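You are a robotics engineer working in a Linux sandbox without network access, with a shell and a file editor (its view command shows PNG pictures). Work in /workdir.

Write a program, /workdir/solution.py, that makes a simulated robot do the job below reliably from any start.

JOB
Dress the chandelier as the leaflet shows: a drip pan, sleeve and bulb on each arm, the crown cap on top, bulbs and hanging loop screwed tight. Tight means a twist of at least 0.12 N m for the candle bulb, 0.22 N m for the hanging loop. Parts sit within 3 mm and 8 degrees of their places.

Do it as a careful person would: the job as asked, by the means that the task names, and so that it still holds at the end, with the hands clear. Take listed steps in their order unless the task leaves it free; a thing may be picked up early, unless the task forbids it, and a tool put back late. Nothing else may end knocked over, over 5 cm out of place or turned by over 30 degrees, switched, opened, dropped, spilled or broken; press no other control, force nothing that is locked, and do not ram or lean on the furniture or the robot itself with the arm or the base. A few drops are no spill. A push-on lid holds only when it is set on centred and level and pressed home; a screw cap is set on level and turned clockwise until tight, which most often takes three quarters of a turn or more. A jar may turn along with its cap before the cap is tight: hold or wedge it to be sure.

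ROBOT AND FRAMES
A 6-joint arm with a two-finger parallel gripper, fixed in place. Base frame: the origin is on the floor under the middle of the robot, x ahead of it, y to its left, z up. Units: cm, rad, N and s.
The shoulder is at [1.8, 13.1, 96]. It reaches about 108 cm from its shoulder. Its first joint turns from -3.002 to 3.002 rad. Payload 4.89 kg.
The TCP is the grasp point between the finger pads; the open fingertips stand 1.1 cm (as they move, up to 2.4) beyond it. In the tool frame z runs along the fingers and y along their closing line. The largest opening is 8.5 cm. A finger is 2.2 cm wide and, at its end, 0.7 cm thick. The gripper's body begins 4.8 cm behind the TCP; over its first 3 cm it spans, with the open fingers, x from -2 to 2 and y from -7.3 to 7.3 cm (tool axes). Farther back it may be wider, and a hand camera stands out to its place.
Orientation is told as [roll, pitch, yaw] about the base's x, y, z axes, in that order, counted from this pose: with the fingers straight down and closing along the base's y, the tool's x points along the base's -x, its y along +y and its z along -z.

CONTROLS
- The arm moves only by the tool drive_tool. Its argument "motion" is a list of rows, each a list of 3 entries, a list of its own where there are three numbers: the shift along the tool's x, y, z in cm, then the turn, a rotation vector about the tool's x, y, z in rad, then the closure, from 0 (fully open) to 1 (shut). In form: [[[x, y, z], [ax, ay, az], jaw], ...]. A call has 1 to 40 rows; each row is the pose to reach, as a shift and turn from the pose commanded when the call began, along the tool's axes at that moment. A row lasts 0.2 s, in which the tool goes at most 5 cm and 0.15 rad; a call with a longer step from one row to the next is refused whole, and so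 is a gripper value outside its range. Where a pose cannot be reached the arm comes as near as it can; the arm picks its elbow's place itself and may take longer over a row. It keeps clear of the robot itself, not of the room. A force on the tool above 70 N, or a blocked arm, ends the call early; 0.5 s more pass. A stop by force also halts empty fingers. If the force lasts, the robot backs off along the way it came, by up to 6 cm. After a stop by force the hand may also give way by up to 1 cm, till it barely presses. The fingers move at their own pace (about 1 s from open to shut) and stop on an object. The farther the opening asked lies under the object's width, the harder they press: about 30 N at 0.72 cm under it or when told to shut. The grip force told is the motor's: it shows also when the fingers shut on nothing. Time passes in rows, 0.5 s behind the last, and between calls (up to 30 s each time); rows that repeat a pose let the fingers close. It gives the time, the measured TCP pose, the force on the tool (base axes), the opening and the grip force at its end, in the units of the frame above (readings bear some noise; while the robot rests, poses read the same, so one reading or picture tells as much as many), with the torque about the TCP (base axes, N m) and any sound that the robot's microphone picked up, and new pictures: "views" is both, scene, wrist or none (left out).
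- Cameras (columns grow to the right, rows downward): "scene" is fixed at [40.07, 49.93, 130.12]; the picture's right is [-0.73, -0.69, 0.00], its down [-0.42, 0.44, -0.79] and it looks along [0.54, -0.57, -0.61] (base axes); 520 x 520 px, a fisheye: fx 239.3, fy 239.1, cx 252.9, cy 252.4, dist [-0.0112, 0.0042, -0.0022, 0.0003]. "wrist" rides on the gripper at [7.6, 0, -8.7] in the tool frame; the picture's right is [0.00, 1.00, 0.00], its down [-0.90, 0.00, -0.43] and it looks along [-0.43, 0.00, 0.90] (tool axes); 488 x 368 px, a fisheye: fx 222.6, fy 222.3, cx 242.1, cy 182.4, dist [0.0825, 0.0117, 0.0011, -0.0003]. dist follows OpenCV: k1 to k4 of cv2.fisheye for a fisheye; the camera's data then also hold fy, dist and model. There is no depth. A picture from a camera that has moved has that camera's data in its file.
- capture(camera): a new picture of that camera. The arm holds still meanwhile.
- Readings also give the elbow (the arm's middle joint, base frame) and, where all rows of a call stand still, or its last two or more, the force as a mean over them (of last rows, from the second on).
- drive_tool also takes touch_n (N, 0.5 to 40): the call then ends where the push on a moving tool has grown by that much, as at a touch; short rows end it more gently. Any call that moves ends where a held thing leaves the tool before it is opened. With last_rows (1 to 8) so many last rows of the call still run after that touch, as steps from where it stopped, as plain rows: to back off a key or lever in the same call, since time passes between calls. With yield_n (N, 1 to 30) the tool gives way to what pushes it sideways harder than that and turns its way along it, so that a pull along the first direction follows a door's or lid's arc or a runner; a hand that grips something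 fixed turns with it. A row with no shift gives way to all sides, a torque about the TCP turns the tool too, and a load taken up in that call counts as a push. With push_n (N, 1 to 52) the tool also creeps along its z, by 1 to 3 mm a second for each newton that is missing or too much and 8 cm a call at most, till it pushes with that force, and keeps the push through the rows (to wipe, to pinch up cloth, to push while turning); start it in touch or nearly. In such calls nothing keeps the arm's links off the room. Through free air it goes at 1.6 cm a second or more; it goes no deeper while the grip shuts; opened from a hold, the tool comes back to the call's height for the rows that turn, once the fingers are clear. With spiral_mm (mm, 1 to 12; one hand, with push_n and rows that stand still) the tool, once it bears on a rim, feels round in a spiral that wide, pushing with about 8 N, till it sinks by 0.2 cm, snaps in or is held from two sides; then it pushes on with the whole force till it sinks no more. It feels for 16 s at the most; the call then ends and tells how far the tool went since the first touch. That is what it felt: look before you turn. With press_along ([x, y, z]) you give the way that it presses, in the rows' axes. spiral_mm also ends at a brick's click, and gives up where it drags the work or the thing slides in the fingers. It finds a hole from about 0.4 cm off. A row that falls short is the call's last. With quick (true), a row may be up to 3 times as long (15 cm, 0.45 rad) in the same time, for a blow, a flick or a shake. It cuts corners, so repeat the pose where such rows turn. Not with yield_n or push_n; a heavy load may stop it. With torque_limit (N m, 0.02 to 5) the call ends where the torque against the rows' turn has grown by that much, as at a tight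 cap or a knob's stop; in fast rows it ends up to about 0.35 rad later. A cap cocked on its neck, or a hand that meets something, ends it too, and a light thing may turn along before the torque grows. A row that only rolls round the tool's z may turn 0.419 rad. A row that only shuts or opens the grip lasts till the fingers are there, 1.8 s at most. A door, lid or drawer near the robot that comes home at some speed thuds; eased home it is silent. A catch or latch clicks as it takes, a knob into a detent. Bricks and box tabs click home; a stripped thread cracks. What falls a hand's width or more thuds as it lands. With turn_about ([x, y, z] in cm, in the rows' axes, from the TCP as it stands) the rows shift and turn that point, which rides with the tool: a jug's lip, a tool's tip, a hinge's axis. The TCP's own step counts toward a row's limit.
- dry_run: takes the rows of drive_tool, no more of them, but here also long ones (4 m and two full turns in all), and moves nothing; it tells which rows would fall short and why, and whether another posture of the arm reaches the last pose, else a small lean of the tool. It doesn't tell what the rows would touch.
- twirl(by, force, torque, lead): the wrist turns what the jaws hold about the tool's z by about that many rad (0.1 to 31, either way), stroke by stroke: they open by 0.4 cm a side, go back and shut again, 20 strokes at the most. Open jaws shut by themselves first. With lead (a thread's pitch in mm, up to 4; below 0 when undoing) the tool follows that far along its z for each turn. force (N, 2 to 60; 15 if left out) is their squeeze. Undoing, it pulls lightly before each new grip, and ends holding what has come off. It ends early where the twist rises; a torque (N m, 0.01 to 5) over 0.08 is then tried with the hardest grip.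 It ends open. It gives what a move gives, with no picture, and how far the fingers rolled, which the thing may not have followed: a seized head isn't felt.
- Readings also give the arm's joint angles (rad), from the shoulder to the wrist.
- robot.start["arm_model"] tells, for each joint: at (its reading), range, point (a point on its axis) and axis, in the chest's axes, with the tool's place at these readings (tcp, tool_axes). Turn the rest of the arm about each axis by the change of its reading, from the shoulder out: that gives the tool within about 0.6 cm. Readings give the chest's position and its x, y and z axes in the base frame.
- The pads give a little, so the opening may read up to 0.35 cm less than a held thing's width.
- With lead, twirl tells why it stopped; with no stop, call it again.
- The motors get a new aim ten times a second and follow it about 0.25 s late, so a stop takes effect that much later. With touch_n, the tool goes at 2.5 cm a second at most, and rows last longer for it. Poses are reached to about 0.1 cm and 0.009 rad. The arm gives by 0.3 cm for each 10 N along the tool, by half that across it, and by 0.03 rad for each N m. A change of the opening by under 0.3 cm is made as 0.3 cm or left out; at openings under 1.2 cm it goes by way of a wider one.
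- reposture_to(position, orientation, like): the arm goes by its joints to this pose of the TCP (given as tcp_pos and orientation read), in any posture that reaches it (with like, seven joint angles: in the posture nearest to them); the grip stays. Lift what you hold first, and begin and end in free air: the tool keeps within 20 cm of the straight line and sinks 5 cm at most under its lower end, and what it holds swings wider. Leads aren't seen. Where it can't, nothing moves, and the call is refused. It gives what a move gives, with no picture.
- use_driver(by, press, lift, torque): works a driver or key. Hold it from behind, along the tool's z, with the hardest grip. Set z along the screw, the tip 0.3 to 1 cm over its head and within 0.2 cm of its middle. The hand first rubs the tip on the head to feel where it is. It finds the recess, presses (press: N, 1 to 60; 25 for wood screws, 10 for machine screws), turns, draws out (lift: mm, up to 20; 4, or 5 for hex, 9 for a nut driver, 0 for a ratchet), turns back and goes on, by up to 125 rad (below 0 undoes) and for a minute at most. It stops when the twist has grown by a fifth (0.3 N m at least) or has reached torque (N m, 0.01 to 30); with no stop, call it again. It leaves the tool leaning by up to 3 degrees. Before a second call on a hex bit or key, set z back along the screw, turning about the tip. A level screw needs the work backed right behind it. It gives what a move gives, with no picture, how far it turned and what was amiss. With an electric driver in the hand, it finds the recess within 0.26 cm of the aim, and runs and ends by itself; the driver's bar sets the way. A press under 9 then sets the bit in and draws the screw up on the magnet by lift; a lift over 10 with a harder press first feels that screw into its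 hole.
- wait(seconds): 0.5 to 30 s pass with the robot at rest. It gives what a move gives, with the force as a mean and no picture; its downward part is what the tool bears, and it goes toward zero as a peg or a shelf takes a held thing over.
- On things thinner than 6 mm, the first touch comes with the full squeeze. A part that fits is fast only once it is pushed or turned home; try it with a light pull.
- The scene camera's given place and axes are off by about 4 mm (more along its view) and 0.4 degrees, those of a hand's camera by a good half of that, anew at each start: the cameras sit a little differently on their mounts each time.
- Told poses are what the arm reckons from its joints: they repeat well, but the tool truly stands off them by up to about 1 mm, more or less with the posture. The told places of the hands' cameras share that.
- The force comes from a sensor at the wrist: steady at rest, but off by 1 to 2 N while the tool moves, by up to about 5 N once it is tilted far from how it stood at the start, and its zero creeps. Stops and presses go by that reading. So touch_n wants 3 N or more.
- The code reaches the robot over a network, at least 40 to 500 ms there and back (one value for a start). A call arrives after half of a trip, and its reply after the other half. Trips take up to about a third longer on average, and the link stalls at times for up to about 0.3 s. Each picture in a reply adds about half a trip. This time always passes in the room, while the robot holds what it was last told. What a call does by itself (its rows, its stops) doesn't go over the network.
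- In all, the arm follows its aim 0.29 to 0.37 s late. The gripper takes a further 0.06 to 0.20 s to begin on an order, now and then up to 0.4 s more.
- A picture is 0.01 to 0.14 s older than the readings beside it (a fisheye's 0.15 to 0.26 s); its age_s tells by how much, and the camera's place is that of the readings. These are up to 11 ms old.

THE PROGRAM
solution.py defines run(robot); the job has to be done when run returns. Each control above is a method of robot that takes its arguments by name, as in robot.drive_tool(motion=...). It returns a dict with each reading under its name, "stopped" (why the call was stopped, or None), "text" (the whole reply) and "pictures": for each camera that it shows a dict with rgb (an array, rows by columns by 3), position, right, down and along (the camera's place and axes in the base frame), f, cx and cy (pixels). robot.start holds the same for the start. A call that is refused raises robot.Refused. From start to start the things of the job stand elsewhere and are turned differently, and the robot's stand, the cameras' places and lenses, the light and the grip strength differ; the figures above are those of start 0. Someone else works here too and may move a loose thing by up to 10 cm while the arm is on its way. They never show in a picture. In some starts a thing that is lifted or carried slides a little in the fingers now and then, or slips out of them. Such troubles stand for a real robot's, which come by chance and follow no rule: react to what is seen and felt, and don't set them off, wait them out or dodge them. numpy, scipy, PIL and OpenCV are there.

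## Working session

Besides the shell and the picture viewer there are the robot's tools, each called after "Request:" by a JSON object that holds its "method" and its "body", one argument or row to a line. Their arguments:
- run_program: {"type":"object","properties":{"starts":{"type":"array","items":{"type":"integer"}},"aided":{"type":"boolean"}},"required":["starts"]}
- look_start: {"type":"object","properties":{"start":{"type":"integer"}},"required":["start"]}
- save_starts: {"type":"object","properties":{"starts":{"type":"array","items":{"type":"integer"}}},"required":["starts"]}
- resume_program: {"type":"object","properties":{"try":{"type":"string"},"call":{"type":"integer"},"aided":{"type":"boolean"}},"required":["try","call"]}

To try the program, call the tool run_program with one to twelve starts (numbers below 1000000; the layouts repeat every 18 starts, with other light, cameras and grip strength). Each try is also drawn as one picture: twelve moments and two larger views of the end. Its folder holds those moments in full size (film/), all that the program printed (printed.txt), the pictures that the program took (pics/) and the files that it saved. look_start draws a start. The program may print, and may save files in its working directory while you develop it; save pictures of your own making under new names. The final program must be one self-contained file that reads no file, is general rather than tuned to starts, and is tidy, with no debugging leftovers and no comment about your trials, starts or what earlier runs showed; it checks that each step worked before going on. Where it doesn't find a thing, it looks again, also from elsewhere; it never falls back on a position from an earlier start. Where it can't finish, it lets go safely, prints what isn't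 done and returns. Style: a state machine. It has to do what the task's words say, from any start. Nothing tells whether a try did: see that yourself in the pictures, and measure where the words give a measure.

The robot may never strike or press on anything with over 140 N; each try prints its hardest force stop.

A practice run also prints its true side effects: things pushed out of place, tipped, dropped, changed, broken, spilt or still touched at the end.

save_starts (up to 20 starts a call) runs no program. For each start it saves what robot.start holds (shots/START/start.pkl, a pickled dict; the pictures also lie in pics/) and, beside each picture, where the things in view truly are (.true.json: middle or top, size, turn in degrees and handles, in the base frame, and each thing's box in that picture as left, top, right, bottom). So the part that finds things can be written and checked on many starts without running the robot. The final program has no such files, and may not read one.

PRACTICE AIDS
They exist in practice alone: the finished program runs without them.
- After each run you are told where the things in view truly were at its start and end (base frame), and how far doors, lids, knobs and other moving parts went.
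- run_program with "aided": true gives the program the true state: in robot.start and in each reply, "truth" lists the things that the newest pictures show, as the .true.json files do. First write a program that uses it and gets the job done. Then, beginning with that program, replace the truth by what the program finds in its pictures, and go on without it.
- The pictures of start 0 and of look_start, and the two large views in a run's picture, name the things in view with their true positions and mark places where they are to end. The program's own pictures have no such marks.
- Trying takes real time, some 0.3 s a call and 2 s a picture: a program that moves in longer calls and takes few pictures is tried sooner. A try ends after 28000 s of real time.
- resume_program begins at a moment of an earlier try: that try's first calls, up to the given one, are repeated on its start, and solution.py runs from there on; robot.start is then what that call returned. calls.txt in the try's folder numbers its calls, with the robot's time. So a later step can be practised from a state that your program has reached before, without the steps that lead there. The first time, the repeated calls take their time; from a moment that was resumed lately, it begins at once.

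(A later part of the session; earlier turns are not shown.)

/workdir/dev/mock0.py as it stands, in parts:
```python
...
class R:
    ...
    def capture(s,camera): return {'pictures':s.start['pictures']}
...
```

```bash
cd /workdir; grep -n -E "MISHAP|pick " runs/043_start68/log.txt | cut -c1-170; n=$(grep -n "touched something" runs/043_start68/log.txt | head -1 | cut -d: -f1); sed -n "$((n-16)),$((n+50))p" runs/043_start68/log.txt | cut -c1-230
```

```text
15:   pick aside=True cost 4.4 h 7.2 w 3.3 pitch 39 open 5.1 at [ 76.58 -26.18  75.73]
28:!! MISHAP grip Mishap('stopped in row 14: the held thing left the tool; the commanded pose is now the measured one')
47:   pick aside=True cost 5.7 h 0.3 w 1.3 pitch 61 open 2.4 at [ 77.86 -15.8   75.73]
74:   pick aside=True cost 7.5 h 6.0 w 2.5 pitch -2 open 3.2 at [ 92.44 -19.22  78.37]
81:!! MISHAP approach Mishap('the fingers touched something on the way to the candle sleeve')
86:!! MISHAP survey Mishap('the hand cannot get over the table')
89:!! MISHAP recover Mishap("stopped in row 4: the force on the tool changed by as much as was asked; the commanded pose now lies on the row's line, as far along as the t
92:!! MISHAP recover Mishap("stopped in row 4: the force on the tool changed by as much as was asked; the commanded pose now lies on the row's line, as far along as the t
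95:!! MISHAP recover Mishap("stopped in row 3: the force on the tool changed by as much as was asked; the commanded pose now lies on the row's line, as far along as the t
116:   pick aside=True cost 3.7 h 7.2 w 3.3 pitch -50 open 5.1 at [ 75.72 -28.29  75.73]
139:   pick aside=False cost 0.6 h 1.3 w 5.55 pitch 0 open 7.3 at [76.64 14.45 74.96]
168:   pick aside=False cost 0.6 h 1.3 w 5.55 pitch 0 open 7.3 at [ 68.41 -57.54  74.96]
196:   pick aside=False cost 1.2 h 1.3 w 5.55 pitch -10 open 7.3 at [90.74 20.52 74.96]
225:   pick aside=False cost 1.9 h 1.3 w 5.55 pitch -20 open 7.3 at [85.06 -6.08 74.96]
255:   pick aside=False cost 0.3 h 4.4 w 2.5 pitch 40 open 4.3 at [96.08 -6.12 77.55]
304:!! MISHAP insert Mishap('the candle sleeve does not go on')
321:   pick aside=False cost 0.2 h 6.0 w 2.5 pitch 10 open 4.3 at [83.22 18.35 77.63]
348:   pick aside=False cost 0.3 h 4.4 w 2.5 pitch 40 open 4.3 at [ 83.09 -12.2   77.55]
379:   pick aside=False cost 0.3 h 4.4 w 2.5 pitch 40 open 4.3 at [78.21  2.82 78.84]
407:!! MISHAP choose Mishap('no candle sleeve is within reach')
423:!! MISHAP choose Mishap('no candle sleeve is within reach')
438:!! MISHAP choose Mishap('no candle sleeve is within reach')
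452:!! MISHAP choose Mishap('no candle sleeve is within reach')
467:!! MISHAP choose Mishap('no candle sleeve is within reach')
481:!! MISHAP choose Mishap('no candle sleeve is within reach')
496:!! MISHAP choose Mishap('no candle sleeve is within reach')
== set_down call 60 clock 239.6 candle bulb fitted 0 
   #61 n14 touch_ [77.34 28.78 78.68] e [-0.1   0.02  0.18] [ 0 -2  4] F [ 1.5 -0.8 -1.2] T [0.17 0.06 0.23] w 1.16 18.7 
   #62 n14 touch_ [77.39 28.78 77.43] e [-0.05  0.02  0.23] [-1  0  4] F [2.4 0.1 1.4] T [0.11 0.16 0.26] w 1.16 18.6 
   #63 n3 [77.36 28.77 77.35] e [-0.08  0.01  0.15] [-1  0  4] F [ 1.8 -0.5 -0.7] T [0.09 0.09 0.25] w 2.93 0.0 
   #64 n16 touch_ [76.77 26.35 83.94] e [-0.05 -0.02  0.19] [-1  0  4] F [ 1.8 -0.9 -0.9] T [0.15 0.1  0.26] w 2.93 0.1 
   near pic20 candle bulb match 0.78 seen 0.51 at [73.67 27.26 75.75] moved [-0.23 -0.24 -0.  ] [ 0.  -0.   1.9] T[73.7, 27.3, 75.7] -56.0 90 d=[ 0.03  0.04 -0.05]
== choose call 65 clock 252.2 candle bulb fitted 0 
   cpu 4
== approach call 65 clock 252.2 candle sleeve fitted 0 
   pick aside=True cost 7.5 h 6.0 w 2.5 pitch -2 open 3.2 at [ 92.44 -19.22  78.37]
   #66 n3 [76.77 26.36 83.93] e [-0.05 -0.01  0.18] [-1  0  4] F [ 1.7 -0.8 -1.1] T [0.16 0.08 0.24] w 3.25 0.1 
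   #67 n39 [98.27 -0.2  95.2 ] e [-0.08 -0.08 -0.1 ] [ 7  0 -6] F [1.3 0.2 0.2] T [-0.07  0.15  0.09] w 3.25 0.1 
   #68 n35 [ 99.65 -25.53 109.19] e [-0.15 -0.17 -0.19] [ 3 -4 -2] F [0.5 0.4 0.9] T [-0.04  0.15  0.01] w 3.25 0.1 
   #69 n13 [ 98.04 -16.81  85.23] e [-0.15 -0.07 -0.16] [ 5  3 -1] F [0.6 0.1 0.3] T [-0.02  0.09  0.02] w 3.25 0.1 
   near pic21 candle sleeve match 0.95 seen 1.00 at [ 92.52 -19.26  78.33] moved [ 0.07 -0.04 -0.04] [ 0.1  0.  -0. ] T[92.4, -19.0, 78.3] -27.0 0 d=[-0.12  0.26 -0.03]
   #71 n40 touch_ [ 93.15 -19.95  84.22] e [ 0.19 -0.13  1.92] [-31 -34  -3] F [ 0.5 -0.2  1.5] T [ 0.06 -0.01 -0.02] w 3.25 0.3 row 37: the force on the tool changed by as much a
!! MISHAP approach Mishap('the fingers touched something on the way to the candle sleeve')
== recover call 71 clock 289.3 candle sleeve fitted 0 
   #72 n7 touch_ [ 92.99 -20.05  87.14] e [-0.04  0.06  0.28] [18  9  4] F [-0.5  0.   0. ] T [ 0.03 -0.06  0.  ] w 3.25 0.2 
== survey call 72 clock 292.6 candle sleeve fitted 0 
   #73 n3 [ 95.97 -18.7   89.13] e [2.94 1.41 2.27] [ 334 -334 -173] F [2.1 0.3 3.7] T [-0.12  0.22  0.09] w 7.25 0.5 row 1: the force on the tool passed its limit at 1
!! MISHAP survey Mishap('the hand cannot get over the table')
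== recover call 73 clock 295.0 candle sleeve fitted 0 
   #74 n14 touch_ [ 96.19 -18.63  88.76] e [-4.68 -1.36 -2.25] [-46  72  27] F [ 1.9 -0.3 -2. ] T [0.11 0.03 0.12] w 8.47 0.1 row 4: the force on the tool changed by as much as
!! MISHAP recover Mishap("stopped in row 4: the force on the tool changed by as much as was asked; the commanded pose now lies on the row's line, as far along as the tool got")
== recover call 74 clock 319.2 candle sleeve fitted 0 
   #75 n17 touch_ [ 96.42 -18.61  88.55] e [-4.91  0.04 -1.84] [ 13 101 -14] F [0.  0.4 0.3] T [-0.01  0.08 -0.01] w 8.47 0.0 row 4: the force on the tool changed by as much as
!! MISHAP recover Mishap("stopped in row 4: the force on the tool changed by as much as was asked; the commanded pose now lies on the row's line, as far along as the tool got")
== recover call 75 clock 320.8 candle sleeve fitted 0 
   #76 n13 touch_ [ 96.59 -18.45  88.67] e [-4.09 -0.85 -3.03] [-15  69 -12] F [ 1.1 -1.1  0.1] T [0.14 0.13 0.12] w 8.47 0.1 row 3: the force on the tool changed by as much as
!! MISHAP recover Mishap("stopped in row 3: the force on the tool changed by as much as was asked; the commanded pose now lies on the row's line, as far along as the tool got")
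== recover call 76 clock 322.2 candle sleeve fitted 0 
   #77 n14 touch_ [101.19 -16.59  88.36] e [ 0.08 -0.15 -0.39] [ -8  15 -18] F [ 0.9 -0.4  0. ] T [0.03 0.09 0.1 ] w 8.47 0.0 
== survey call 77 clock 325.9 candle sleeve fitted 0 
   #78 n3 [101.19 -16.6   88.37] e [ 0.08 -0.16 -0.38] [ -8  15 -18] F [ 0.9 -0.3 -0.2] T [0.03 0.07 0.1 ] w 8.47 0.0 
   #79 n7 [102.09 -22.08  95.92] e [ 0.08 -0.    0.05] [-1  1 -4] F [0.8 0.1 0.5] T [-0.03  0.13  0.05] w 8.47 0.1 
   #80 n39 [ 80.95 -18.58 108.28] e [0.08 0.02 0.11] [2 1 0] F [ 0.3 -0.3 -0.3] T [0.06 0.06 0.  ] w 8.47 0.1 
   #81 n4 [ 78.94 -18.13 109.1 ] e [0.17 0.02 0.1 ] [5 5 0] F [ 0.4 -0.5 -0.1] T [ 0.1   0.07 -0.01] w 8.47 0.1 
   #83 n10 [ 81.04  -0.   109.01] e [0.04 0.01 0.01] [-2 -3 -4] F [ 0.1 -0.2 -0.4] T [0.03 0.01 0.  ] w 8.47 0.2 
   #85 n9 [ 78.7   18.17 108.93] e [-0.07  0.04 -0.07] [-4  1  0] F [ 0.3 -0.7 -0.1] T [0.12 0.03 0.  ] w 8.47 0.1 
   #87 n9 [ 72.14  35.19 109.04] e [-0.08 -0.01  0.04] [ 0 -4 -2] F [ 0.1 -0.5 -0.3] T [0.08 0.   0.  ] w 8.47 0.0 
   #89 n39 [ 63.6    6.85 110.3 ] e [ 0.14 -0.1  -0.05] [3 3 2] F [ 0.3  0.1 -0.3] T [0.01 0.07 0.01] w 8.47 0.0 
   #90 n15 [ 57.16  -0.11 108.93] e [ 0.16 -0.1  -0.07] [ 5  1 10] F [ 0.3 -0.5  0. ] T [0.09 0.04 0.  ] w 8.47 0.1 
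   #92 n39 [ 71.08 -27.23 110.11] e [-0.18 -0.06  0.04] [-2  8 -8] F [ 0.1 -0.3 -0.5] T [0.05 0.03 0.01] w 8.47 0.0 
   #93 n11 [ 71.92 -35.38 109.05] e [-0.3  -0.16  0.05] [ -2   2 -10] F [ 0.  -0.3  0.1] T [0.06 0.02 0.  ] w 8.47 0.1 
   #95 n9 [ 61.84 -50.13 109.07] e [0.1  0.06 0.07] [ 4 -2  5] F [ 0.3 -0.2 -0.5] T [0.04 0.05 0.  ] w 8.47 0.0 
   seat [ 0.04  0.09 -0.3 ] [-1.91  3.66 -2.36] chandelier [ 86.62 -20.1   74.  ] loose 14 pics 28 awkward [('candle bulb', array([ 75.72, -28.29,  75.73])), ('candle sleeve', array([ 97.94, -17.3 ,  75.2 ]))]
   cpu 17
== choose call 96 clock 374.0 candle sleeve fitted 0 
   cpu 7
== approach call 96 clock 374.0 candle bulb fitted 0 
   pick aside=True cost 3.7 h 7.2 w 3.3 pitch -50 open 5.1 at [ 75.72 -28.29  75.73]
   #97 n3 [ 61.86 -50.12 109.06] e [0.12 0.07 0.06] [ 4 -2  5] F [ 0.5 -0.2 -0.3] T [ 0.05  0.08 -0.01] w 5.08 0.1 
   #98 n37 [ 70.83 -34.88  82.85] e [-0.09 -0.14 -0.14] [-6  1 -5] F [ 1.5 -1.3 -0.1] T [0.13 0.1  0.26] w 5.08 0.1 
   near pic29 candle bulb match 0.88 seen 1.00 at [ 75.92 -28.06  75.73] moved [0.26 0.21 0.  ] [ 0.   0.  -0.7] T[75.7, -28.2, 75.7] -37.0 90 d=[-0.22 -0.14 -0.03]
   #100 n25 touch_ [ 74.16 -30.38  76.84] e [-0.01 -0.03 -0.02] [-5  2  9] F [ 1.5 -1.1  0. ] T [0.09 0.12 0.25] w 5.08 0.0 
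== grip call 100 clock 413.6 candle bulb fitted 0 
   near pic30 candle bulb match 0.60 seen 1.00 at [ 76.02 -28.05  75.73] moved [ 0.29 -0.15  0.  ] [ 0.  -0.  -2.9] T[75.7, -28.2, 75.7] -37.0 90 d=[-0.32 -0.15 -0.03]
   #102 n9 touch_ [ 74.17 -30.22  76.91] e [0.01 0.03 0.04] [ 7 -1 -5] F [ 1.5 -1.4 -0.4] T [0.16 0.09 0.26] w 5.08 0.1 
   #103 n3 [ 74.17 -30.22  76.91] e [0.01 0.03 0.04] [ 7 -1 -5] F [ 1.5 -1.2 -0.3] T [0.14 0.1  0.25] w 3.45 24.4 
   #104 n14 touch_ [ 70.61 -31.06  81.57] e [-0.   -0.02  0.09] [12 -2 -5] F [ 1.5 -0.9 -0.7] T [0.13 0.1  0.22] w 3.45 24.7 
== carry call 104 clock 423.0 candle bulb fitted 0 
   #105 n16 [ 63.4  -27.52  88.53] e [ 0.    0.07 -0.04] [0 0 2] F [ 1.6 -0.7 -0.7] T [0.1  0.08 0.22] w 3.45 24.2 
   #106 n39 [ 75.16 -56.93  84.  ] e [0.04 0.05 0.13] [-5  0  2] F [0.4 0.2 1.1] T [-0.02  0.19  0.01] w 3.45 24.2 
   #107 n17 [ 77.41 -66.8   83.02] e [0.02 0.11 0.09] [-5  4 -1] F [0.  0.1 1.4] T [0.08 0.17 0.02] w 3.45 24.5 
== set_down call 107 clock 439.6 candle bulb fitted 0 
   #108 n14 touch_ [ 77.37 -66.87  78.  ] e [-0.02  0.04  0.07] [-5  4 -1] F [0.2 0.  1.3] T [0.07 0.18 0.03] w 3.45 24.8 
```

```bash
cd /workdir; grep -n -E "MISHAP|pick " runs/043_start50/log.txt | head -20 | cut -c1-170; n=$(grep -n "touched something" runs/043_start50/log.txt | head -1 | cut -d: -f1); sed -n "$((n-16)),$((n+8))p" runs/043_start50/log.txt | cut -c1-230; for s in 122 32 86 14 140; do echo == $s; grep -A14 -E "pick .*at \[ 92\.[2345]" runs/043_start$s/log.txt | grep -E "pick|near|touch_" | cut -c1-210; done
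```

```text
35:   pick aside=True cost 4.4 h 7.2 w 3.3 pitch 39 open 5.1 at [ 76.55 -26.05  75.73]
62:   pick aside=True cost 5.7 h 0.3 w 1.3 pitch 61 open 2.4 at [ 77.79 -15.66  75.73]
89:   pick aside=True cost 7.2 h 6.0 w 2.5 pitch -2 open 3.2 at [ 92.41 -19.01  78.4 ]
97:!! MISHAP approach Mishap('the fingers touched something on the way to the candle sleeve')
119:   pick aside=False cost 0.6 h 1.3 w 5.55 pitch 0 open 7.3 at [76.51 14.55 74.96]
144:   pick aside=False cost 0.6 h 1.3 w 5.55 pitch 0 open 7.3 at [90.62 20.6  74.96]
172:   pick aside=False cost 1.2 h 1.3 w 5.55 pitch -10 open 7.3 at [ 68.44 -57.35  74.96]
201:   pick aside=False cost 1.6 h 1.3 w 5.55 pitch -20 open 7.3 at [84.98 -5.93 74.96]
228:   pick aside=False cost 0.3 h 4.4 w 2.5 pitch 40 open 4.3 at [95.98 -5.96 77.55]
260:   pick aside=False cost 0.3 h 4.4 w 2.5 pitch 40 open 4.3 at [ 83.01 -12.05  77.55]
290:   pick aside=False cost 0.3 h 4.4 w 2.5 pitch 40 open 4.3 at [78.09  2.94 78.86]
317:!! MISHAP choose Mishap('no candle sleeve is within reach')
333:!! MISHAP choose Mishap('no candle sleeve is within reach')
348:!! MISHAP choose Mishap('no candle sleeve is within reach')
362:!! MISHAP choose Mishap('no candle sleeve is within reach')
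377:!! MISHAP choose Mishap('no candle sleeve is within reach')
391:!! MISHAP choose Mishap('no candle sleeve is within reach')
406:!! MISHAP choose Mishap('no candle sleeve is within reach')
420:!! MISHAP choose Mishap('no candle sleeve is within reach')
435:!! MISHAP choose Mishap('no candle sleeve is within reach')
   #86 n14 touch_ [ 78.62 -71.89  78.54] e [-0.13 -0.03  0.02] [-1  0  2] F [-0.1 -0.7 -1.7] T [-0.02 -0.09  0.03] w 1.16 20.4 
   #87 n14 touch_ [ 78.64 -71.94  77.49] e [-0.11 -0.08  0.27] [ 2 -4  2] F [ 0.  -0.8  2.8] T [ 0.09 -0.11  0.  ] w 1.16 20.2 
   #88 n3 [ 78.64 -71.94  77.49] e [-0.11 -0.08  0.27] [1 0 2] F [ 0.3 -0.2 -1.2] T [-0.05 -0.05 -0.02] w 2.92 0.1 
   #89 n21 touch_ [ 74.63 -67.53  83.98] e [-0.09 -0.03 -0.01] [1 0 2] F [ 0.3 -0.2 -1.9] T [-0.1  -0.08 -0.05] w 2.92 0.1 
   near pic28 candle bulb match 0.82 seen 0.72 at [ 80.8  -68.21  75.75] moved [1.01 0.07 0.  ] [ 0.  -0.  -0.8] T[80.7, -68.1, 75.7] -1.0 90 d=[-0.1   0.11 -0.05]
== choose call 90 clock 346.6 candle bulb fitted 0 
   cpu 4
== approach call 90 clock 346.6 candle sleeve fitted 0 
   pick aside=True cost 7.2 h 6.0 w 2.5 pitch -2 open 3.2 at [ 92.41 -19.01  78.4 ]
   #91 n3 [ 74.63 -67.53  83.98] e [-0.09 -0.03 -0.01] [1 0 2] F [ 0.5 -0.3 -1.7] T [-0.07 -0.06 -0.05] w 3.24 0.0 
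   #92 n15 [ 74.68 -67.5  105.96] e [ 0.05  0.03 -0.02] [0 0 0] F [ 0.1 -0.3 -1.8] T [-0.09 -0.09 -0.03] w 3.24 0.0 
   #93 n39 [ 97.3  -41.24  95.98] e [ 0.14 -0.02 -0.12] [ 0  5 -1] F [-0.4 -0.7 -1.6] T [ 0.02 -0.15  0.02] w 3.24 0.1 
   #94 n20 [103.47 -25.02  90.92] e [ 0.15 -0.1  -0.13] [-7  3  0] F [ 0.   0.2 -1.3] T [-0.06 -0.06 -0.05] w 3.24 0.0 
   #95 n10 [ 98.57 -18.12  84.99] e [ 0.2  -0.07 -0.06] [-2 -1 -4] F [ 1.   0.1 -0.8] T [-0.01  0.14 -0.02] w 3.24 0.0 
   near pic29 candle sleeve match 0.94 seen 1.00 at [ 92.5  -19.05  78.28] moved [ 0.08 -0.05 -0.12] [-0.2  0.1 -0. ] T[92.4, -19.0, 78.3] -27.0 0 d=[-0.1   0.05  0.02]
   #97 n33 touch_ [ 93.22 -19.66  84.06] e [ 0.24 -0.05  1.62] [-24 -33   8] F [ 0.  -0.2  1.9] T [ 0.07  0.11 -0.03] w 3.24 0.1 row 28: the force on the tool changed by as much a
!! MISHAP approach Mishap('the fingers touched something on the way to the candle sleeve')
== recover call 97 clock 382.3 candle sleeve fitted 0 
   #98 n18 touch_ [ 98.67 -18.77  86.33] e [ 0.07 -0.08 -0.04] [11 18 -4] F [ 0.1 -0.2 -1. ] T [ 0.01  0.01 -0.01] w 3.24 0.1 
== survey call 98 clock 387.2 candle sleeve fitted 0 
   #99 n3 [ 98.67 -18.77  86.33] e [ 0.07 -0.08 -0.04] [11 18 -4] F [ 0.   0.  -0.9] T [-0.02 -0.01 -0.02] w 8.48 0.2 
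   #100 n14 [ 97.38 -18.72  89.13] e [-0.06  0.04  0.02] [-2  5  0] F [ 0.7 -0.2 -0.9] T [ 0.02  0.09 -0.02] w 8.48 0.1 
   #101 n39 [ 71.62  -1.27 164.39] e [-0.13 -0.06  0.01] [ 4 -1  0] F [-0.5 -0.3 -2.2] T [-0.08 -0.28 -0.07] w 8.48 0.1 
   #102 n21 [ 36.76  14.92 184.95] e [-0.18 -0.05 -0.04] [-1  0 -1] F [-0.6 -0.1 -2. ] T [-0.07 -0.26 -0.12] w 8.48 0.1 
   #103 n39 [ 77.69 -11.89 135.34] e [-0.06 -0.01  0.06] [0 3 2] F [ 0.2  0.2 -1.3] T [-0.07 -0.02 -0.05] w 8.48 0.1 
== 122
   pick aside=True cost 7.0 h 6.0 w 2.5 pitch -2 open 3.2 at [ 92.31 -18.94  78.36]
   near pic12 candle sleeve match 0.94 seen 1.00 at [ 92.4  -18.98  78.29] moved [ 0.08 -0.04 -0.07] [-0.1  0.1 -0. ] T[92.4, -19.0, 78.3] -27.0 0 d=[ 0.   -0.02  0.01]
   #47 n39 touch_ [ 93.11 -20.    83.14] e [ 0.06 -0.02  0.05] [-1  5  1] F [-0.1  0.   0. ] T [ 0.   -0.02  0.02] w 3.15 0.0 
   #48 n4 touch_ [ 92.87 -19.56  82.47] e [-0.01 -0.01 -0.03] [1 1 4] F [0.  0.2 0. ] T [-0.02  0.01  0.02] w 3.15 0.1 
   near pic13 candle sleeve match 0.93 seen 0.58 at [ 92.39 -18.98  78.27] moved [-0.01 -0.01 -0.02] [-0.   0.1  0. ] T[92.4, -19.0, 78.3] -27.0 0 d=[ 0.01 -0.02  0.03]
   #51 n18 touch_ [ 98.28 -17.37  86.25] e [ 0.02  0.01 -0.05] [-2  0  3] F [-0.3  0.4 -0.1] T [-0.06 -0.04 -0.01] w 2.43 21.9 
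== 32
   pick aside=True cost 6.4 h 6.0 w 2.5 pitch -4 open 3.2 at [ 92.35 -18.97  78.37]
   near pic15 candle sleeve match 0.95 seen 1.00 at [ 92.34 -19.11  78.33] moved [-0.02 -0.14 -0.04] [ 0.1  0.  -0. ] T[92.4, -19.0, 78.3] -27.0 0 d=[ 0.06  0.11 -0.03]
   #62 n38 touch_ [ 92.61 -19.39  82.14] e [-0.06  0.08 -0.02] [-1  9 -2] F [0.  0.3 0.6] T [-0.03 -0.02 -0.03] w 3.24 0.1 
   near pic16 candle sleeve match 0.90 seen 0.31 at [ 92.37 -19.09  78.33] moved [ 0.04  0.02 -0.  ] [-0. -0.  0.] T[92.4, -19.0, 78.3] -27.0 0 d=[ 0.03  0.09 -0.03]
   #64 n3 touch_ [ 92.73 -19.44  82.2 ] e [0.02 0.01 0.04] [ 3 -3 -1] F [0.1 0.5 0.1] T [-0.07 -0.01  0.  ] w 3.24 0.0 
   #66 n17 touch_ [ 97.47 -18.02  85.78] e [ 0.01 -0.    0.05] [ 4 -4  3] F [ 0.4 -0.1 -0.1] T [ 0.    0.05 -0.01] w 2.4 20.8 
== 86
   pick aside=True cost 6.9 h 6.0 w 2.5 pitch -2 open 3.2 at [ 92.35 -19.12  78.38]
   near pic17 candle sleeve match 0.94 seen 1.00 at [ 92.41 -19.19  78.28] moved [ 0.07 -0.09 -0.1 ] [-0.2 -0.1 -0. ] T[92.4, -19.0, 78.3] -27.0 0 d=[-0.01  0.19  0.02]
   #70 n39 touch_ [ 93.06 -20.13  82.62] e [ 0.01 -0.02 -0.05] [ 1  1 -7] F [ 0.  -0.1  0.7] T [ 0.03 -0.01  0.01] w 3.25 0.1 
   #71 n3 touch_ [ 92.79 -19.79  82.24] e [-0.09 -0.01 -0.  ] [ 0 -1 -7] F [0.2 0.1 0.3] T [0.   0.04 0.02] w 3.25 0.1 
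   near pic18 candle sleeve match 0.92 seen 0.42 at [ 92.37 -19.15  78.26] moved [-0.03  0.04 -0.02] [-0.1 -0.1  0. ] T[92.4, -19.0, 78.3] -27.0 0 d=[0.03 0.15 0.04]
   #74 n16 touch_ [ 98.11 -17.69  86.08] e [-0.03 -0.02 -0.06] [ 3  3 -5] F [-0.3  0.  -0.5] T [ 0.02 -0.04  0.01] w 2.39 17.2 
== 14
   pick aside=True cost 7.4 h 6.0 w 2.5 pitch -1 open 3.2 at [ 92.32 -18.96  78.45]
   near pic36 candle sleeve match 0.94 seen 1.00 at [ 92.44 -18.99  78.32] moved [ 0.14 -0.06 -0.13] [-0.4 -0.2  0. ] T[92.4, -19.0, 78.3] -27.0 0 d=[-0.04 -0.01 -0.02]
   #108 n39 touch_ [ 93.2  -20.08  82.99] e [-0.04  0.03 -0.03] [ 5  3 -6] F [ 0.7 -0.2 -0.7] T [-0.01  0.09  0.02] w 3.15 0.0 
   #109 n4 touch_ [ 92.89 -19.59  82.29] e [-0.05  0.03 -0.01] [ 1  4 -7] F [ 0.7 -0.4 -0.4] T [0.04 0.08 0.01] w 3.15 0.1 
   near pic37 candle sleeve match 0.93 seen 0.56 at [ 92.35 -18.98  78.27] moved [-0.08  0.01 -0.05] [-0.1 -0.2 -0. ] T[92.4, -19.0, 78.3] -27.0 0 d=[ 0.05 -0.02  0.03]
   #112 n16 touch_ [ 98.21 -18.13  86.26] e [ 0.03 -0.   -0.06] [-1  2  0] F [ 0.3  0.  -0.3] T [0.01 0.02 0.01] w 2.39 18.2 
== 140
   pick aside=True cost 7.2 h 6.0 w 2.5 pitch -2 open 3.2 at [ 92.44 -19.04  78.38]
   near pic21 candle sleeve match 0.94 seen 1.00 at [ 92.45 -19.02  78.25] moved [ 0.    0.   -0.13] [-0.3  0.1  0. ] T[92.4, -19.0, 78.3] -27.0 0 d=[-0.05  0.02  0.05]
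   #74 n35 touch_ [ 92.91 -19.69  82.16] e [-0.03 -0.02  0.01] [ 3  2 -6] F [-0.1 -0.1  0.1] T [ 0.02 -0.03 -0.01] w 3.25 0.1 
   near pic22 candle sleeve match 0.93 seen 0.53 at [ 92.47 -19.03  78.24] moved [ 0.03 -0.01 -0.01] [ 0.  0. -0.] T[92.4, -19.0, 78.3] -27.0 0 d=[-0.07  0.03  0.06]
   #77 n17 touch_ [ 98.44 -19.14  86.17] e [-0.04 -0.04 -0.06] [ 5  6 -3] F [-0.1 -0.2 -0.2] T [ 0.    0.02 -0.05] w 2.44 17.4 
```

```bash
cd /workdir; cat > solution.py <<'E'
import numpy as np, pickle
def run(robot):
    s=robot.start
    print(s['tcp_pos'],s['orientation'],s['gripper_width'],s['contact_force'],s['torque'])
    print(s['text'][:600])
    r=robot.capture(camera='wrist')
    for t in r['truth']:
        if 'sleeve' in t['name'] or 'chand' in t['name']: print(t['name'],t['centre'],t['yaw'],t['tilt'])
E
sed -n 94,99p runs/043_start50/calls.txt; sed -n 69,74p runs/043_start68/calls.txt
```

```text
94 370.4 s drive_tool
95 373.2 s drive_tool
96 373.4 s capture
97 382.3 s drive_tool
98 387.2 s drive_tool
99 389.4 s drive_tool
69 277.6 s drive_tool
70 277.6 s capture
71 289.3 s drive_tool
72 292.6 s drive_tool
73 295.0 s drive_tool
74 319.2 s drive_tool
```

Request:
{"method": "resume_program", "body": {
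  "try": "043_start50",
  "call": 97,
  "aided": true
}}

```text
start 50: the program ran to its end; ended at 383 s after 1 calls; force stops 0; side effects: ch sleeve2 is still touched; picture: runs/044_start50/film.png
truly, at the start (base frame, cm): drip pan middle [76.5, 14.6, 74.8], turned -111.0 degrees; candle sleeve middle [78.1, 3.0, 78.7], turned -136.0 degrees; drip pan middle [90.6, 20.7, 74.8], turned 123.0 degrees; candle sleeve middle [96.0, -6.0, 77.5], turned -53.0 degrees; drip pan middle [85.0, -5.9, 74.8], turned 176.0 degrees; candle sleeve middle [92.4, -19.0, 78.3], turned -27.0 degrees; drip pan middle [68.4, -57.4, 74.8], turned -167.0 degrees; candle sleeve middle [83.0, -12.1, 77.5], turned 7.0 degrees; crown cap middle [70.0, -31.1, 74.7], turned -44.0 degrees; candle bulb middle [84.2, -36.1, 75.7], turned 79.0 degrees; candle bulb middle [94.2, -34.5, 75.7], turned -43.0 degrees; candle bulb middle [76.5, -26.1, 75.7], turned 138.0 degrees; candle bulb middle [77.7, -15.6, 75.7], turned 130.0 degrees; hanging loop middle [85.9, -54.8, 75.0], turned 78.0 degrees
truly, at the end (base frame, cm): drip pan middle [76.5, 14.6, 74.8], turned -111.0 degrees; candle sleeve middle [78.1, 3.0, 78.7], turned -136.0 degrees; drip pan middle [90.6, 20.7, 74.8], turned 123.0 degrees; candle sleeve middle [96.0, -6.0, 77.5], turned -53.0 degrees; drip pan middle [85.0, -5.9, 74.8], turned 176.0 degrees; candle sleeve middle [92.2, -19.4, 78.5], turned -27.0 degrees; drip pan middle [68.4, -57.4, 74.8], turned -167.0 degrees; candle sleeve middle [83.0, -12.1, 77.5], turned 7.0 degrees; crown cap middle [70.0, -31.1, 74.7], turned -44.0 degrees; candle bulb middle [84.2, -36.1, 75.7], turned 79.0 degrees; candle bulb middle [94.2, -34.5, 75.7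], turned -43.0 degrees; candle bulb middle [73.8, 27.7, 75.7], turned 78.0 degrees; bulb block middle [84.0, -43.5, 75.3], turned -90.0 degrees; peg board middle [79.0, 3.8, 75.3], turned -83.0 degrees; chandelier leaflet middle [111.9, 15.2, 87.3], turned -85.0 degrees
[93.21, -19.69, 84.1] [-0.084, 0.002, -1.122] 3.24 [0.0, -0.2, 1.9] [0.07, 0.11, -0.03]
clock: 382.3
tcp_pos: [93.21, -19.69, 84.1]
orientation: [-0.084, 0.002, -1.122]
contact_force: [0.0, -0.2, 1.9]
torque: [0.07, 0.11, -0.03]
gripper_width: 3.24
gripper_force: 1.0
joint angles: [-0.356, 1.297, 0.0, 0.243, 1.478, 1.63, 0.768]
elbow: [44.59, -13.59, 107.5]
joints allow a turn about the tool's z of: [2.269, -3.84]
chest position: [-0.02, -0.01, 96.0]
chest axes: [[1.0, 0.0, 0.0001], [0.0, 1.0, -0.0001], [-0.0001, 0.0001, 1.0]]
stopped in row 28: the force on the tool changed by as much as was asked; the commanded pose now lies on the row's line, as far along as the tool got
candle sleeve [78.1, 3.0, 78.7] -136.0 0
candle sleeve [96.0, -6.0, 77.5] -53.0 0
candle sleeve [92.2, -19.4, 78.5] -27.0 6
candle sleeve [83.0, -12.1, 77.5] 7.0 0
chandelier leaflet [111.9, 15.2, 87.3] -85.0 0
```

Request:
{"method": "resume_program", "body": {
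  "try": "043_start68",
  "call": 71,
  "aided": true
}}

```text
start 68: the program ran to its end; ended at 289 s after 1 calls; force stops 0; side effects: ch sleeve2 is still touched; picture: runs/045_start68/film.png
truly, at the start (base frame, cm): drip pan middle [76.5, 14.6, 74.8], turned -111.0 degrees; candle sleeve middle [78.1, 3.0, 78.7], turned -136.0 degrees; drip pan middle [90.6, 20.7, 74.8], turned 123.0 degrees; candle sleeve middle [96.0, -6.0, 77.5], turned -53.0 degrees; drip pan middle [85.0, -5.9, 74.8], turned 176.0 degrees; candle sleeve middle [92.4, -19.0, 78.3], turned -27.0 degrees; drip pan middle [68.4, -57.4, 74.8], turned -167.0 degrees; candle sleeve middle [83.0, -12.1, 77.5], turned 7.0 degrees; crown cap middle [70.0, -31.1, 74.7], turned -44.0 degrees; candle bulb middle [84.2, -36.1, 75.7], turned 79.0 degrees; candle bulb middle [94.2, -34.5, 75.7], turned -43.0 degrees; candle bulb middle [76.5, -26.1, 75.7], turned 138.0 degrees; candle bulb middle [77.7, -15.6, 75.7], turned 130.0 degrees; hanging loop middle [85.9, -54.8, 75.0], turned 78.0 degrees
truly, at the end (base frame, cm): drip pan middle [76.5, 14.6, 74.8], turned -111.0 degrees; candle sleeve middle [78.1, 3.0, 78.7], turned -136.0 degrees; drip pan middle [90.6, 20.7, 74.8], turned 123.0 degrees; candle sleeve middle [96.0, -6.0, 77.5], turned -53.0 degrees; drip pan middle [85.0, -5.9, 74.8], turned 176.0 degrees; candle sleeve middle [92.6, -18.7, 78.4], turned -25.0 degrees; drip pan middle [68.4, -57.4, 74.8], turned -167.0 degrees; candle sleeve middle [83.0, -12.1, 77.5], turned 7.0 degrees; crown cap middle [70.0, -31.1, 74.7], turned -44.0 degrees; candle bulb middle [84.2, -36.1, 75.7], turned 79.0 degrees; candle bulb middle [94.2, -34.5, 75.7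], turned -43.0 degrees; candle bulb middle [75.7, -28.2, 75.7], turned -37.0 degrees; candle bulb middle [73.7, 27.3, 75.7], turned -56.0 degrees; bulb block middle [84.0, -43.5, 75.3], turned -90.0 degrees; peg board middle [79.0, 3.8, 75.3], turned -83.0 degrees; chandelier leaflet middle [111.9, 15.2, 87.3], turned -85.0 degrees
[93.13, -19.95, 84.2] [-0.084, -0.002, -1.127] 3.25 [0.5, -0.2, 1.5] [0.06, -0.01, -0.02]
clock: 289.3
tcp_pos: [93.13, -19.95, 84.2]
orientation: [-0.084, -0.002, -1.127]
contact_force: [0.5, -0.2, 1.5]
torque: [0.06, -0.01, -0.02]
gripper_width: 3.25
gripper_force: 0.0
joint angles: [-0.358, 1.288, 0.0, 0.257, 1.487, 1.634, 0.771]
elbow: [44.52, -13.72, 107.91]
joints allow a turn about the tool's z of: [2.269, -3.665]
chest position: [-0.01, -0.01, 95.99]
chest axes: [[1.0, 0.0, 0.0001], [0.0, 1.0, 0.0], [-0.0001, 0.0, 1.0]]
stopped in row 37: the force on the tool changed by as much as was asked; the commanded pose now lies on the row's line, as far along as the tool got
candle sleeve [78.1, 3.0, 78.7] -136.0 0
candle sleeve [96.0, -6.0, 77.5] -53.0 0
candle sleeve [92.6, -18.7, 78.4] -25.0 7
candle sleeve [83.0, -12.1, 77.5] 7.0 0
chandelier leaflet [111.9, 15.2, 87.3] -85.0 0
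```

```bash
cd /workdir; cp dev/solution_042.py solution.py; ls runs/044_start50/pics runs/045_start68/pics; python3 - <<'E'
import cv2,glob,numpy as np
ims=[cv2.imread(sorted(glob.glob(f'/workdir/runs/{r}/pics/*_wrist.png'))[-1]) for r in ('044_start50','045_start68')]
cv2.imwrite('/tmp/a.png',np.hstack([cv2.resize(i[60:368,90:400],None,fx=2.6,fy=2.6,interpolation=cv2.INTER_CUBIC) for i in ims]))
E
```

```text
runs/044_start50/pics:
127_wrist.json
127_wrist.png

runs/045_start68/pics:
096_wrist.json
096_wrist.png
```

View /tmp/a.png

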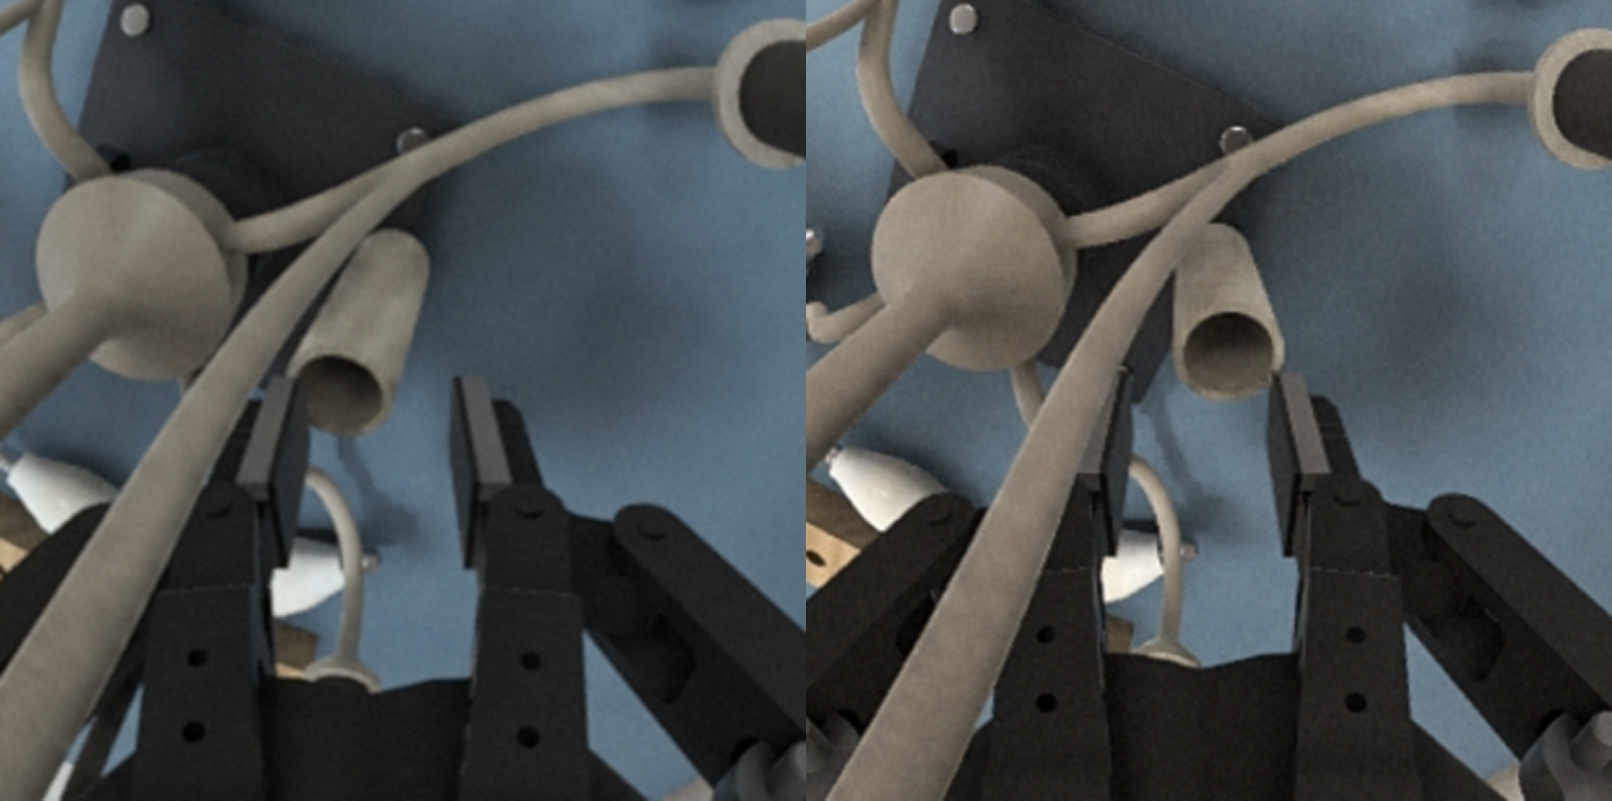

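```bash
cd /workdir; grep -n -E "MISHAP|pick |SOUND" runs/043_start140/log.txt | head -36 | cut -c1-150; for n in $(grep -n "held thing left" runs/043_start140/log.txt | grep MISHAP | cut -d: -f1); do echo ----; sed -n "$((n-14)),$((n+3))p" runs/043_start140/log.txt | cut -c1-200; done
```

```text
18:   pick aside=True cost 4.4 h 7.2 w 3.3 pitch 40 open 5.1 at [ 76.57 -26.08  75.73]
32:!! MISHAP grip Mishap('stopped in row 2: the held thing left the tool; the commanded pose is now the measured one')
51:   pick aside=True cost 5.7 h 0.3 w 1.3 pitch 61 open 2.4 at [ 77.83 -15.67  75.73]
76:   pick aside=True cost 7.2 h 6.0 w 2.5 pitch -2 open 3.2 at [ 92.44 -19.04  78.38]
102:   pick aside=True cost 4.9 h 0.3 w 1.3 pitch 70 open 2.4 at [ 76.65 -26.07  75.73]
115:!! MISHAP carry Mishap('stopped in row 12: the held thing left the tool; the commanded pose is now the measured one')
158:   pick aside=True cost 5.0 h 0.3 w 1.3 pitch 70 open 2.4 at [ 76.69 -26.05  75.73]
164:!! MISHAP approach Mishap('the candle bulb is no longer where it was')
207:   pick aside=False cost 0.6 h 1.3 w 5.55 pitch 0 open 7.3 at [ 68.52 -57.46  74.96]
219:!! MISHAP grip Mishap('stopped in row 7: the held thing left the tool; the commanded pose is now the measured one')
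259:   pick aside=False cost 0.6 h 1.3 w 5.55 pitch 0 open 7.3 at [90.77 20.71 74.96]
285:   pick aside=False cost 0.6 h 1.3 w 5.55 pitch 0 open 7.3 at [76.59 14.6  74.96]
313:   pick aside=False cost 1.2 h 1.3 w 5.55 pitch -10 open 7.3 at [85.06 -5.92 74.96]
341:   pick aside=False cost 1.9 h 1.3 w 5.55 pitch -20 open 7.3 at [ 68.5  -57.42  74.96]
370:   pick aside=False cost 0.3 h 4.4 w 2.5 pitch 40 open 4.3 at [96.08 -5.96 77.55]
401:   pick aside=False cost 0.2 h 6.0 w 2.5 pitch 10 open 4.3 at [73.78 21.95 77.55]
430:   pick aside=False cost 0.3 h 4.4 w 2.5 pitch 40 open 4.3 at [ 83.09 -12.09  77.55]
456:   pick aside=False cost 0.3 h 4.4 w 2.5 pitch 40 open 4.3 at [78.17  2.95 78.84]
483:   pick aside=False cost 1.6 h 5.15 w 3.45 pitch 50 open 5.2 at [ 94.32 -34.52  75.73]
586:   pick aside=False cost 2.8 h 5.15 w 3.45 pitch 80 open 4.2 at [ 84.28 -36.07  75.73]
682:   pick aside=False cost 0.4 h 5.15 w 3.45 pitch 50 open 5.2 at [74.02 28.78 75.73]
797:!! MISHAP choose Mishap('no candle bulb is within reach')
838:!! MISHAP choose Mishap('no candle bulb is within reach')
876:!! MISHAP choose Mishap('no candle bulb is within reach')
915:!! MISHAP choose Mishap('no candle bulb is within reach')
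954:!! MISHAP choose Mishap('no candle bulb is within reach')
993:!! MISHAP choose Mishap('no candle bulb is within reach')
1032:!! MISHAP choose Mishap('no candle bulb is within reach')
1071:!! MISHAP choose Mishap('no candle bulb is within reach')
1110:!! MISHAP choose Mishap('no candle bulb is within reach')
1150:!! MISHAP choose Mishap('no candle bulb is within reach')
----
   pick aside=True cost 4.4 h 7.2 w 3.3 pitch 40 open 5.1 at [ 76.57 -26.08  75.73]
   #21 n3 [ 79.33 -30.64 109.29] e [0.   0.02 0.  ] [0 0 0] F [0.  0.1 0.1] T [ 0.01  0.   -0.04] w 5.12 0.2 
   #22 n39 [ 73.85 -34.16  93.68] e [ 0.   -0.04 -0.01] [3 0 2] F [ 0.3  1.3 -2. ] T [-0.06  0.05 -0.04] w 5.12 0.0 
   #23 n23 [ 69.04 -34.47  89.37] e [-0.   -0.03  0.01] [ 1 -2  6] F [-0.2  2.2 -2.7] T [-0.03 -0.1  -0.19] w 5.12 0.1 
   #24 n7 [ 69.04 -34.47  82.41] e [-0.   -0.03  0.05] [ 1 -1  7] F [-0.4  2.1 -2.6] T [-0.07 -0.14 -0.18] w 5.12 0.0 
   near pic9 candle bulb match 0.94 seen 1.00 at [ 76.55 -26.12  75.73] moved [ 0.01 -0.03 -0.  ] [-0.   0.  -0.2] T[76.5, -26.1, 75.7] 138.0 90 d=[-0.05  0.02 -0.03]
   #26 n26 touch_ [ 73.68 -29.41  76.55] e [ 0.03 -0.08 -0.02] [ 2 -1  2] F [-0.5  1.9 -2.5] T [-0.05 -0.12 -0.17] w 5.12 0.0 
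== grip call 26 clock 110.8 candle bulb fitted 0 
   near pic10 candle bulb match 0.93 seen 1.00 at [ 76.57 -26.13  75.73] moved [ 0.01 -0.01 -0.  ] [-0.  0.  0.] T[76.5, -26.1, 75.7] 138.0 90 d=[-0.07  0.03 -0.03]
   #28 n3 [ 73.67 -29.4   76.56] e [ 0.02 -0.07 -0.01] [ 1 -1 -6] F [-0.4  1.7 -2.7] T [-0.02 -0.14 -0.17] w 2.83 0.0 
   #29 n3 [ 73.67 -29.4   76.55] e [ 0.02 -0.07 -0.02] [ 1 -1 -6] F [-0.4  2.  -2.8] T [-0.04 -0.15 -0.18] w 2.65 35.3 
   #30 n28 touch_ [ 73.65 -29.42  77.09] e [ 6.18  6.71 -7.8 ] [ 0 -2 -7] F [-0.2  1.6 -3. ] T [-0.01 -0.15 -0.18] w 2.47 0.0 row 2: the held thing left the tool; the commanded
   #31 n3 [ 73.64 -29.41  77.07] e [-0.01  0.01 -0.02] [0 0 0] F [-0.5  1.8 -2.8] T [-0.04 -0.15 -0.2 ] w 4.91 0.1 
   #32 n19 touch_ [ 69.52 -33.88  82.23] e [0.03 0.05 0.01] [2 0 0] F [ 0.1  2.  -2.9] T [-0.04 -0.09 -0.16] w 4.91 0.0 
!! MISHAP grip Mishap('stopped in row 2: the held thing left the tool; the commanded pose is now the measured one')
== recover call 32 clock 121.5 candle bulb fitted 0 
== survey call 32 clock 121.5 candle bulb fitted 0 
   #33 n3 [ 69.49 -33.98  82.24] e [ 0.   -0.05  0.02] [2 0 1] F [ 0.3  2.1 -2.9] T [-0.03 -0.06 -0.16] w 8.53 0.2 
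----
== approach call 86 clock 351.2 candle bulb fitted 0 
   pick aside=True cost 4.9 h 0.3 w 1.3 pitch 70 open 2.4 at [ 76.65 -26.07  75.73]
   #87 n3 [74.24 20.95 86.38] e [-0.04  0.04 -0.01] [-5 -4  0] F [-0.1  0.1 -0.8] T [-0.03 -0.01 -0.03] w 2.37 0.1 
   #88 n14 [66.62 18.65 93.35] e [ 0.03  0.05 -0.03] [0 0 0] F [ 0.3  0.2 -0.2] T [-0.04  0.07 -0.02] w 2.37 0.0 
   #89 n39 [ 73.87 -22.05  97.97] e [ 0.13  0.03 -0.06] [-2 -2  3] F [-0.2  0.2 -0.8] T [-0.1   0.    0.01] w 2.37 0.3 
   #90 n14 [ 73.85 -22.1   84.02] e [ 0.11 -0.02 -0.01] [-1 -1  4] F [-0.3  0.  -0.3] T [-0.06  0.02  0.02] w 2.37 0.0 
   near pic24 candle bulb match 0.84 seen 0.75 at [ 76.68 -26.07  75.73] moved [ 0.06  0.   -0.  ] [ 0.  -0.  -0.3] T[76.6, -26.1, 75.7] 140.0 90 d=[-0.08 -0.03 -0.03]
   #92 n24 touch_ [ 78.44 -22.38  77.55] e [ 0.   -0.    0.03] [-1  0  2] F [-0.4  0.3 -0.8] T [-0.11 -0.05 -0.02] w 2.37 0.1 
== grip call 92 clock 376.8 candle bulb fitted 0 
   near pic25 candle bulb match 0.48 seen 0.30 at [ 76.57 -26.01  75.73] moved [ 0.02 -0.06  0.  ] [ 0.  -0.  -2.1] T[76.6, -26.1, 75.7] 140.0 90 d=[ 0.03 -0.09 -0.03]
   #94 n3 [ 78.44 -22.38  77.55] e [ 0.   -0.    0.03] [-1  0  2] F [-0.3  0.6 -0.7] T [-0.14 -0.06 -0.04] w 1.12 19.1 
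   #95 n18 touch_ [ 74.4  -22.09  83.77] e [ 0.02 -0.   -0.05] [-1  0  2] F [-0.5  0.4 -1. ] T [-0.09 -0.08 -0.01] w 1.12 20.0 
== carry call 95 clock 383.7 candle bulb fitted 0 
   #96 n14 [ 74.48 -22.13  96.48] e [ 0.08 -0.04 -1.29] [-1 -2 -1] F [-0.5  0.6 -0.9] T [-0.14 -0.07 -0.06] w 0.81 0.1 row 12: the held thing left the tool; the commande
!! MISHAP carry Mishap('stopped in row 12: the held thing left the tool; the commanded pose is now the measured one')
== recover call 96 clock 386.9 candle bulb fitted 0 
== survey call 96 clock 386.9 candle bulb fitted 0 
   #97 n3 [ 74.48 -22.15  96.46] e [ 0.   -0.02 -0.02] [0 0 0] F [-0.6  0.2 -1. ] T [-0.1  -0.09 -0.03] w 8.53 0.1 
----
== choose call 228 clock 827.3 candle bulb fitted 0 
== approach call 228 clock 827.3 drip pan fitted 0 
   pick aside=False cost 0.6 h 1.3 w 5.55 pitch 0 open 7.3 at [ 68.52 -57.46  74.96]
   #229 n3 [ 53.87   0.04 108.85] e [-0.13  0.04 -0.15] [ 8  1 -6] F [-0.2  0.1 -0.5] T [-0.04 -0.01 -0.02] w 7.41 0.1 
   #230 n39 [ 69.88 -28.57 100.21] e [ 0.06 -0.05  0.06] [ 1 -3  1] F [ 0.  -0.4 -0.3] T [ 0.04  0.02 -0.02] w 7.41 0.0 
   #231 n37 [ 68.65 -57.53  81.92] e [ 0.13 -0.07  0.19] [-4  5  0] F [-0.4 -0.4  0. ] T [ 0.06 -0.02 -0.02] w 7.41 0.1 
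   near pic83 drip pan match 0.81 seen 1.00 at [ 68.56 -57.44  74.8 ] moved [ 0.04  0.02 -0.  ] [ 0.  0. -0.] T[68.4, -57.4, 74.8] -167.0 0 d=[-0.16  0.04  0.  ]
   #233 n17 touch_ [ 68.58 -57.46  76.27] e [ 0.02 -0.02  0.04] [ 2 -7  0] F [ 0.1 -0.5  0.1] T [ 0.06  0.03 -0.03] w 7.41 0.1 
== grip call 233 clock 871.0 drip pan fitted 0 
   near pic84 drip pan match 0.91 seen 1.00 at [ 68.57 -57.43  74.8 ] moved [ 0.01  0.02 -0.  ] [0. 0. 0.] T[68.4, -57.4, 74.8] -167.0 0 d=[-0.17  0.03  0.  ]
   #235 n3 [ 68.58 -57.46  76.28] e [ 0.02 -0.02  0.05] [ 2 -7  0] F [ 0.1 -0.7  0.3] T [ 0.08  0.05 -0.04] w 5.56 17.2 
   #236 n14 touch_ [ 68.59 -57.44  79.23] e [ 0.03  0.   -3.1 ] [ 1 -7  0] F [-0.1 -0.4 -0.6] T [ 0.05  0.02 -0.04] w 5.15 0.1 row 7: the held thing left the tool; the commanded
   #237 n3 [ 68.59 -57.43  79.22] e [ 0.    0.01 -0.01] [2 1 0] F [ 0.2 -0.5 -0.6] T [ 0.06  0.06 -0.05] w 7.15 0.1 
   #238 n12 touch_ [ 68.57 -57.39  84.2 ] e [ 0.02  0.05 -0.03] [2 1 0] F [-0.2 -0.2 -0.5] T [ 0.02 -0.01 -0.03] w 7.15 0.0 
!! MISHAP grip Mishap('stopped in row 7: the held thing left the tool; the commanded pose is now the measured one')
== recover call 238 clock 880.5 drip pan fitted 0 
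== survey call 238 clock 880.5 drip pan fitted 0 
   #239 n3 [ 68.57 -57.39  84.2 ] e [ 0.02  0.05 -0.03] [2 1 0] F [-0.1 -0.2 -0.5] T [ 0.02  0.02 -0.04] w 8.53 0.0 
```

```bash
cd /workdir; cat dev/slips.py; for r in runs/0{30,31,38,41,43}_start*; do grep -H -E "held thing left|slipped out" $r/log.txt 2>/dev/null | grep MISHAP | cut -c1-110; done
```

```text
import glob,re,sys
for f in sorted(glob.glob('/workdir/runs/*/log.txt')):
    if f.split('/')[-2][:3]<sys.argv[1]:continue
    st=''
    for l in open(f):
        if l.startswith('=='):st=' '.join(l.split()[1:2]+l.split()[6:8])
        if l.startswith('   #') and 'held thing left' in l:print(f.split('/')[-2],st,re.search(r'\[[^]]*\]',l).group(0))
        if 'SOUND' in l or 'slipped' in l or 'LEANT' in l:print(f.split('/')[-2],st,l.strip()[:100])
runs/030_start77/log.txt:!! MISHAP grip Mishap('stopped in row 13: the held thing left the tool; the commanded
runs/030_start77/log.txt:!! MISHAP carry Mishap('stopped in row 14: the held thing left the tool; the commande
runs/030_start78/log.txt:!! MISHAP carry Mishap('stopped in row 15: the held thing left the tool; the commande
runs/030_start87/log.txt:!! MISHAP grip Mishap('stopped in row 8: the held thing left the tool; the commanded 
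runs/030_start87/log.txt:!! MISHAP grip Mishap('stopped in row 6: the held thing left the tool; the commanded 
runs/030_start89/log.txt:!! MISHAP grip Mishap('stopped in row 11: the held thing left the tool; the commanded
runs/031_start82/log.txt:!! MISHAP grip Mishap('stopped in row 12: the held thing left the tool; the commanded
runs/041_start68/log.txt:!! MISHAP carry Mishap('stopped in row 16: the held thing left the tool; the commande
runs/043_start12/log.txt:!! MISHAP carry Mishap('stopped in row 13: the held thing left the tool; the commande
runs/043_start140/log.txt:!! MISHAP grip Mishap('stopped in row 2: the held thing left the tool; the commanded
runs/043_start140/log.txt:!! MISHAP carry Mishap('stopped in row 12: the held thing left the tool; the command
runs/043_start140/log.txt:!! MISHAP grip Mishap('stopped in row 7: the held thing left the tool; the commanded
runs/043_start15/log.txt:!! MISHAP grip Mishap('stopped in row 9: the held thing left the tool; the commanded 
runs/043_start15/log.txt:!! MISHAP carry Mishap('stopped in row 5: the held thing left the tool; the commanded
runs/043_start68/log.txt:!! MISHAP grip Mishap('stopped in row 14: the held thing left the tool; the commanded
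```

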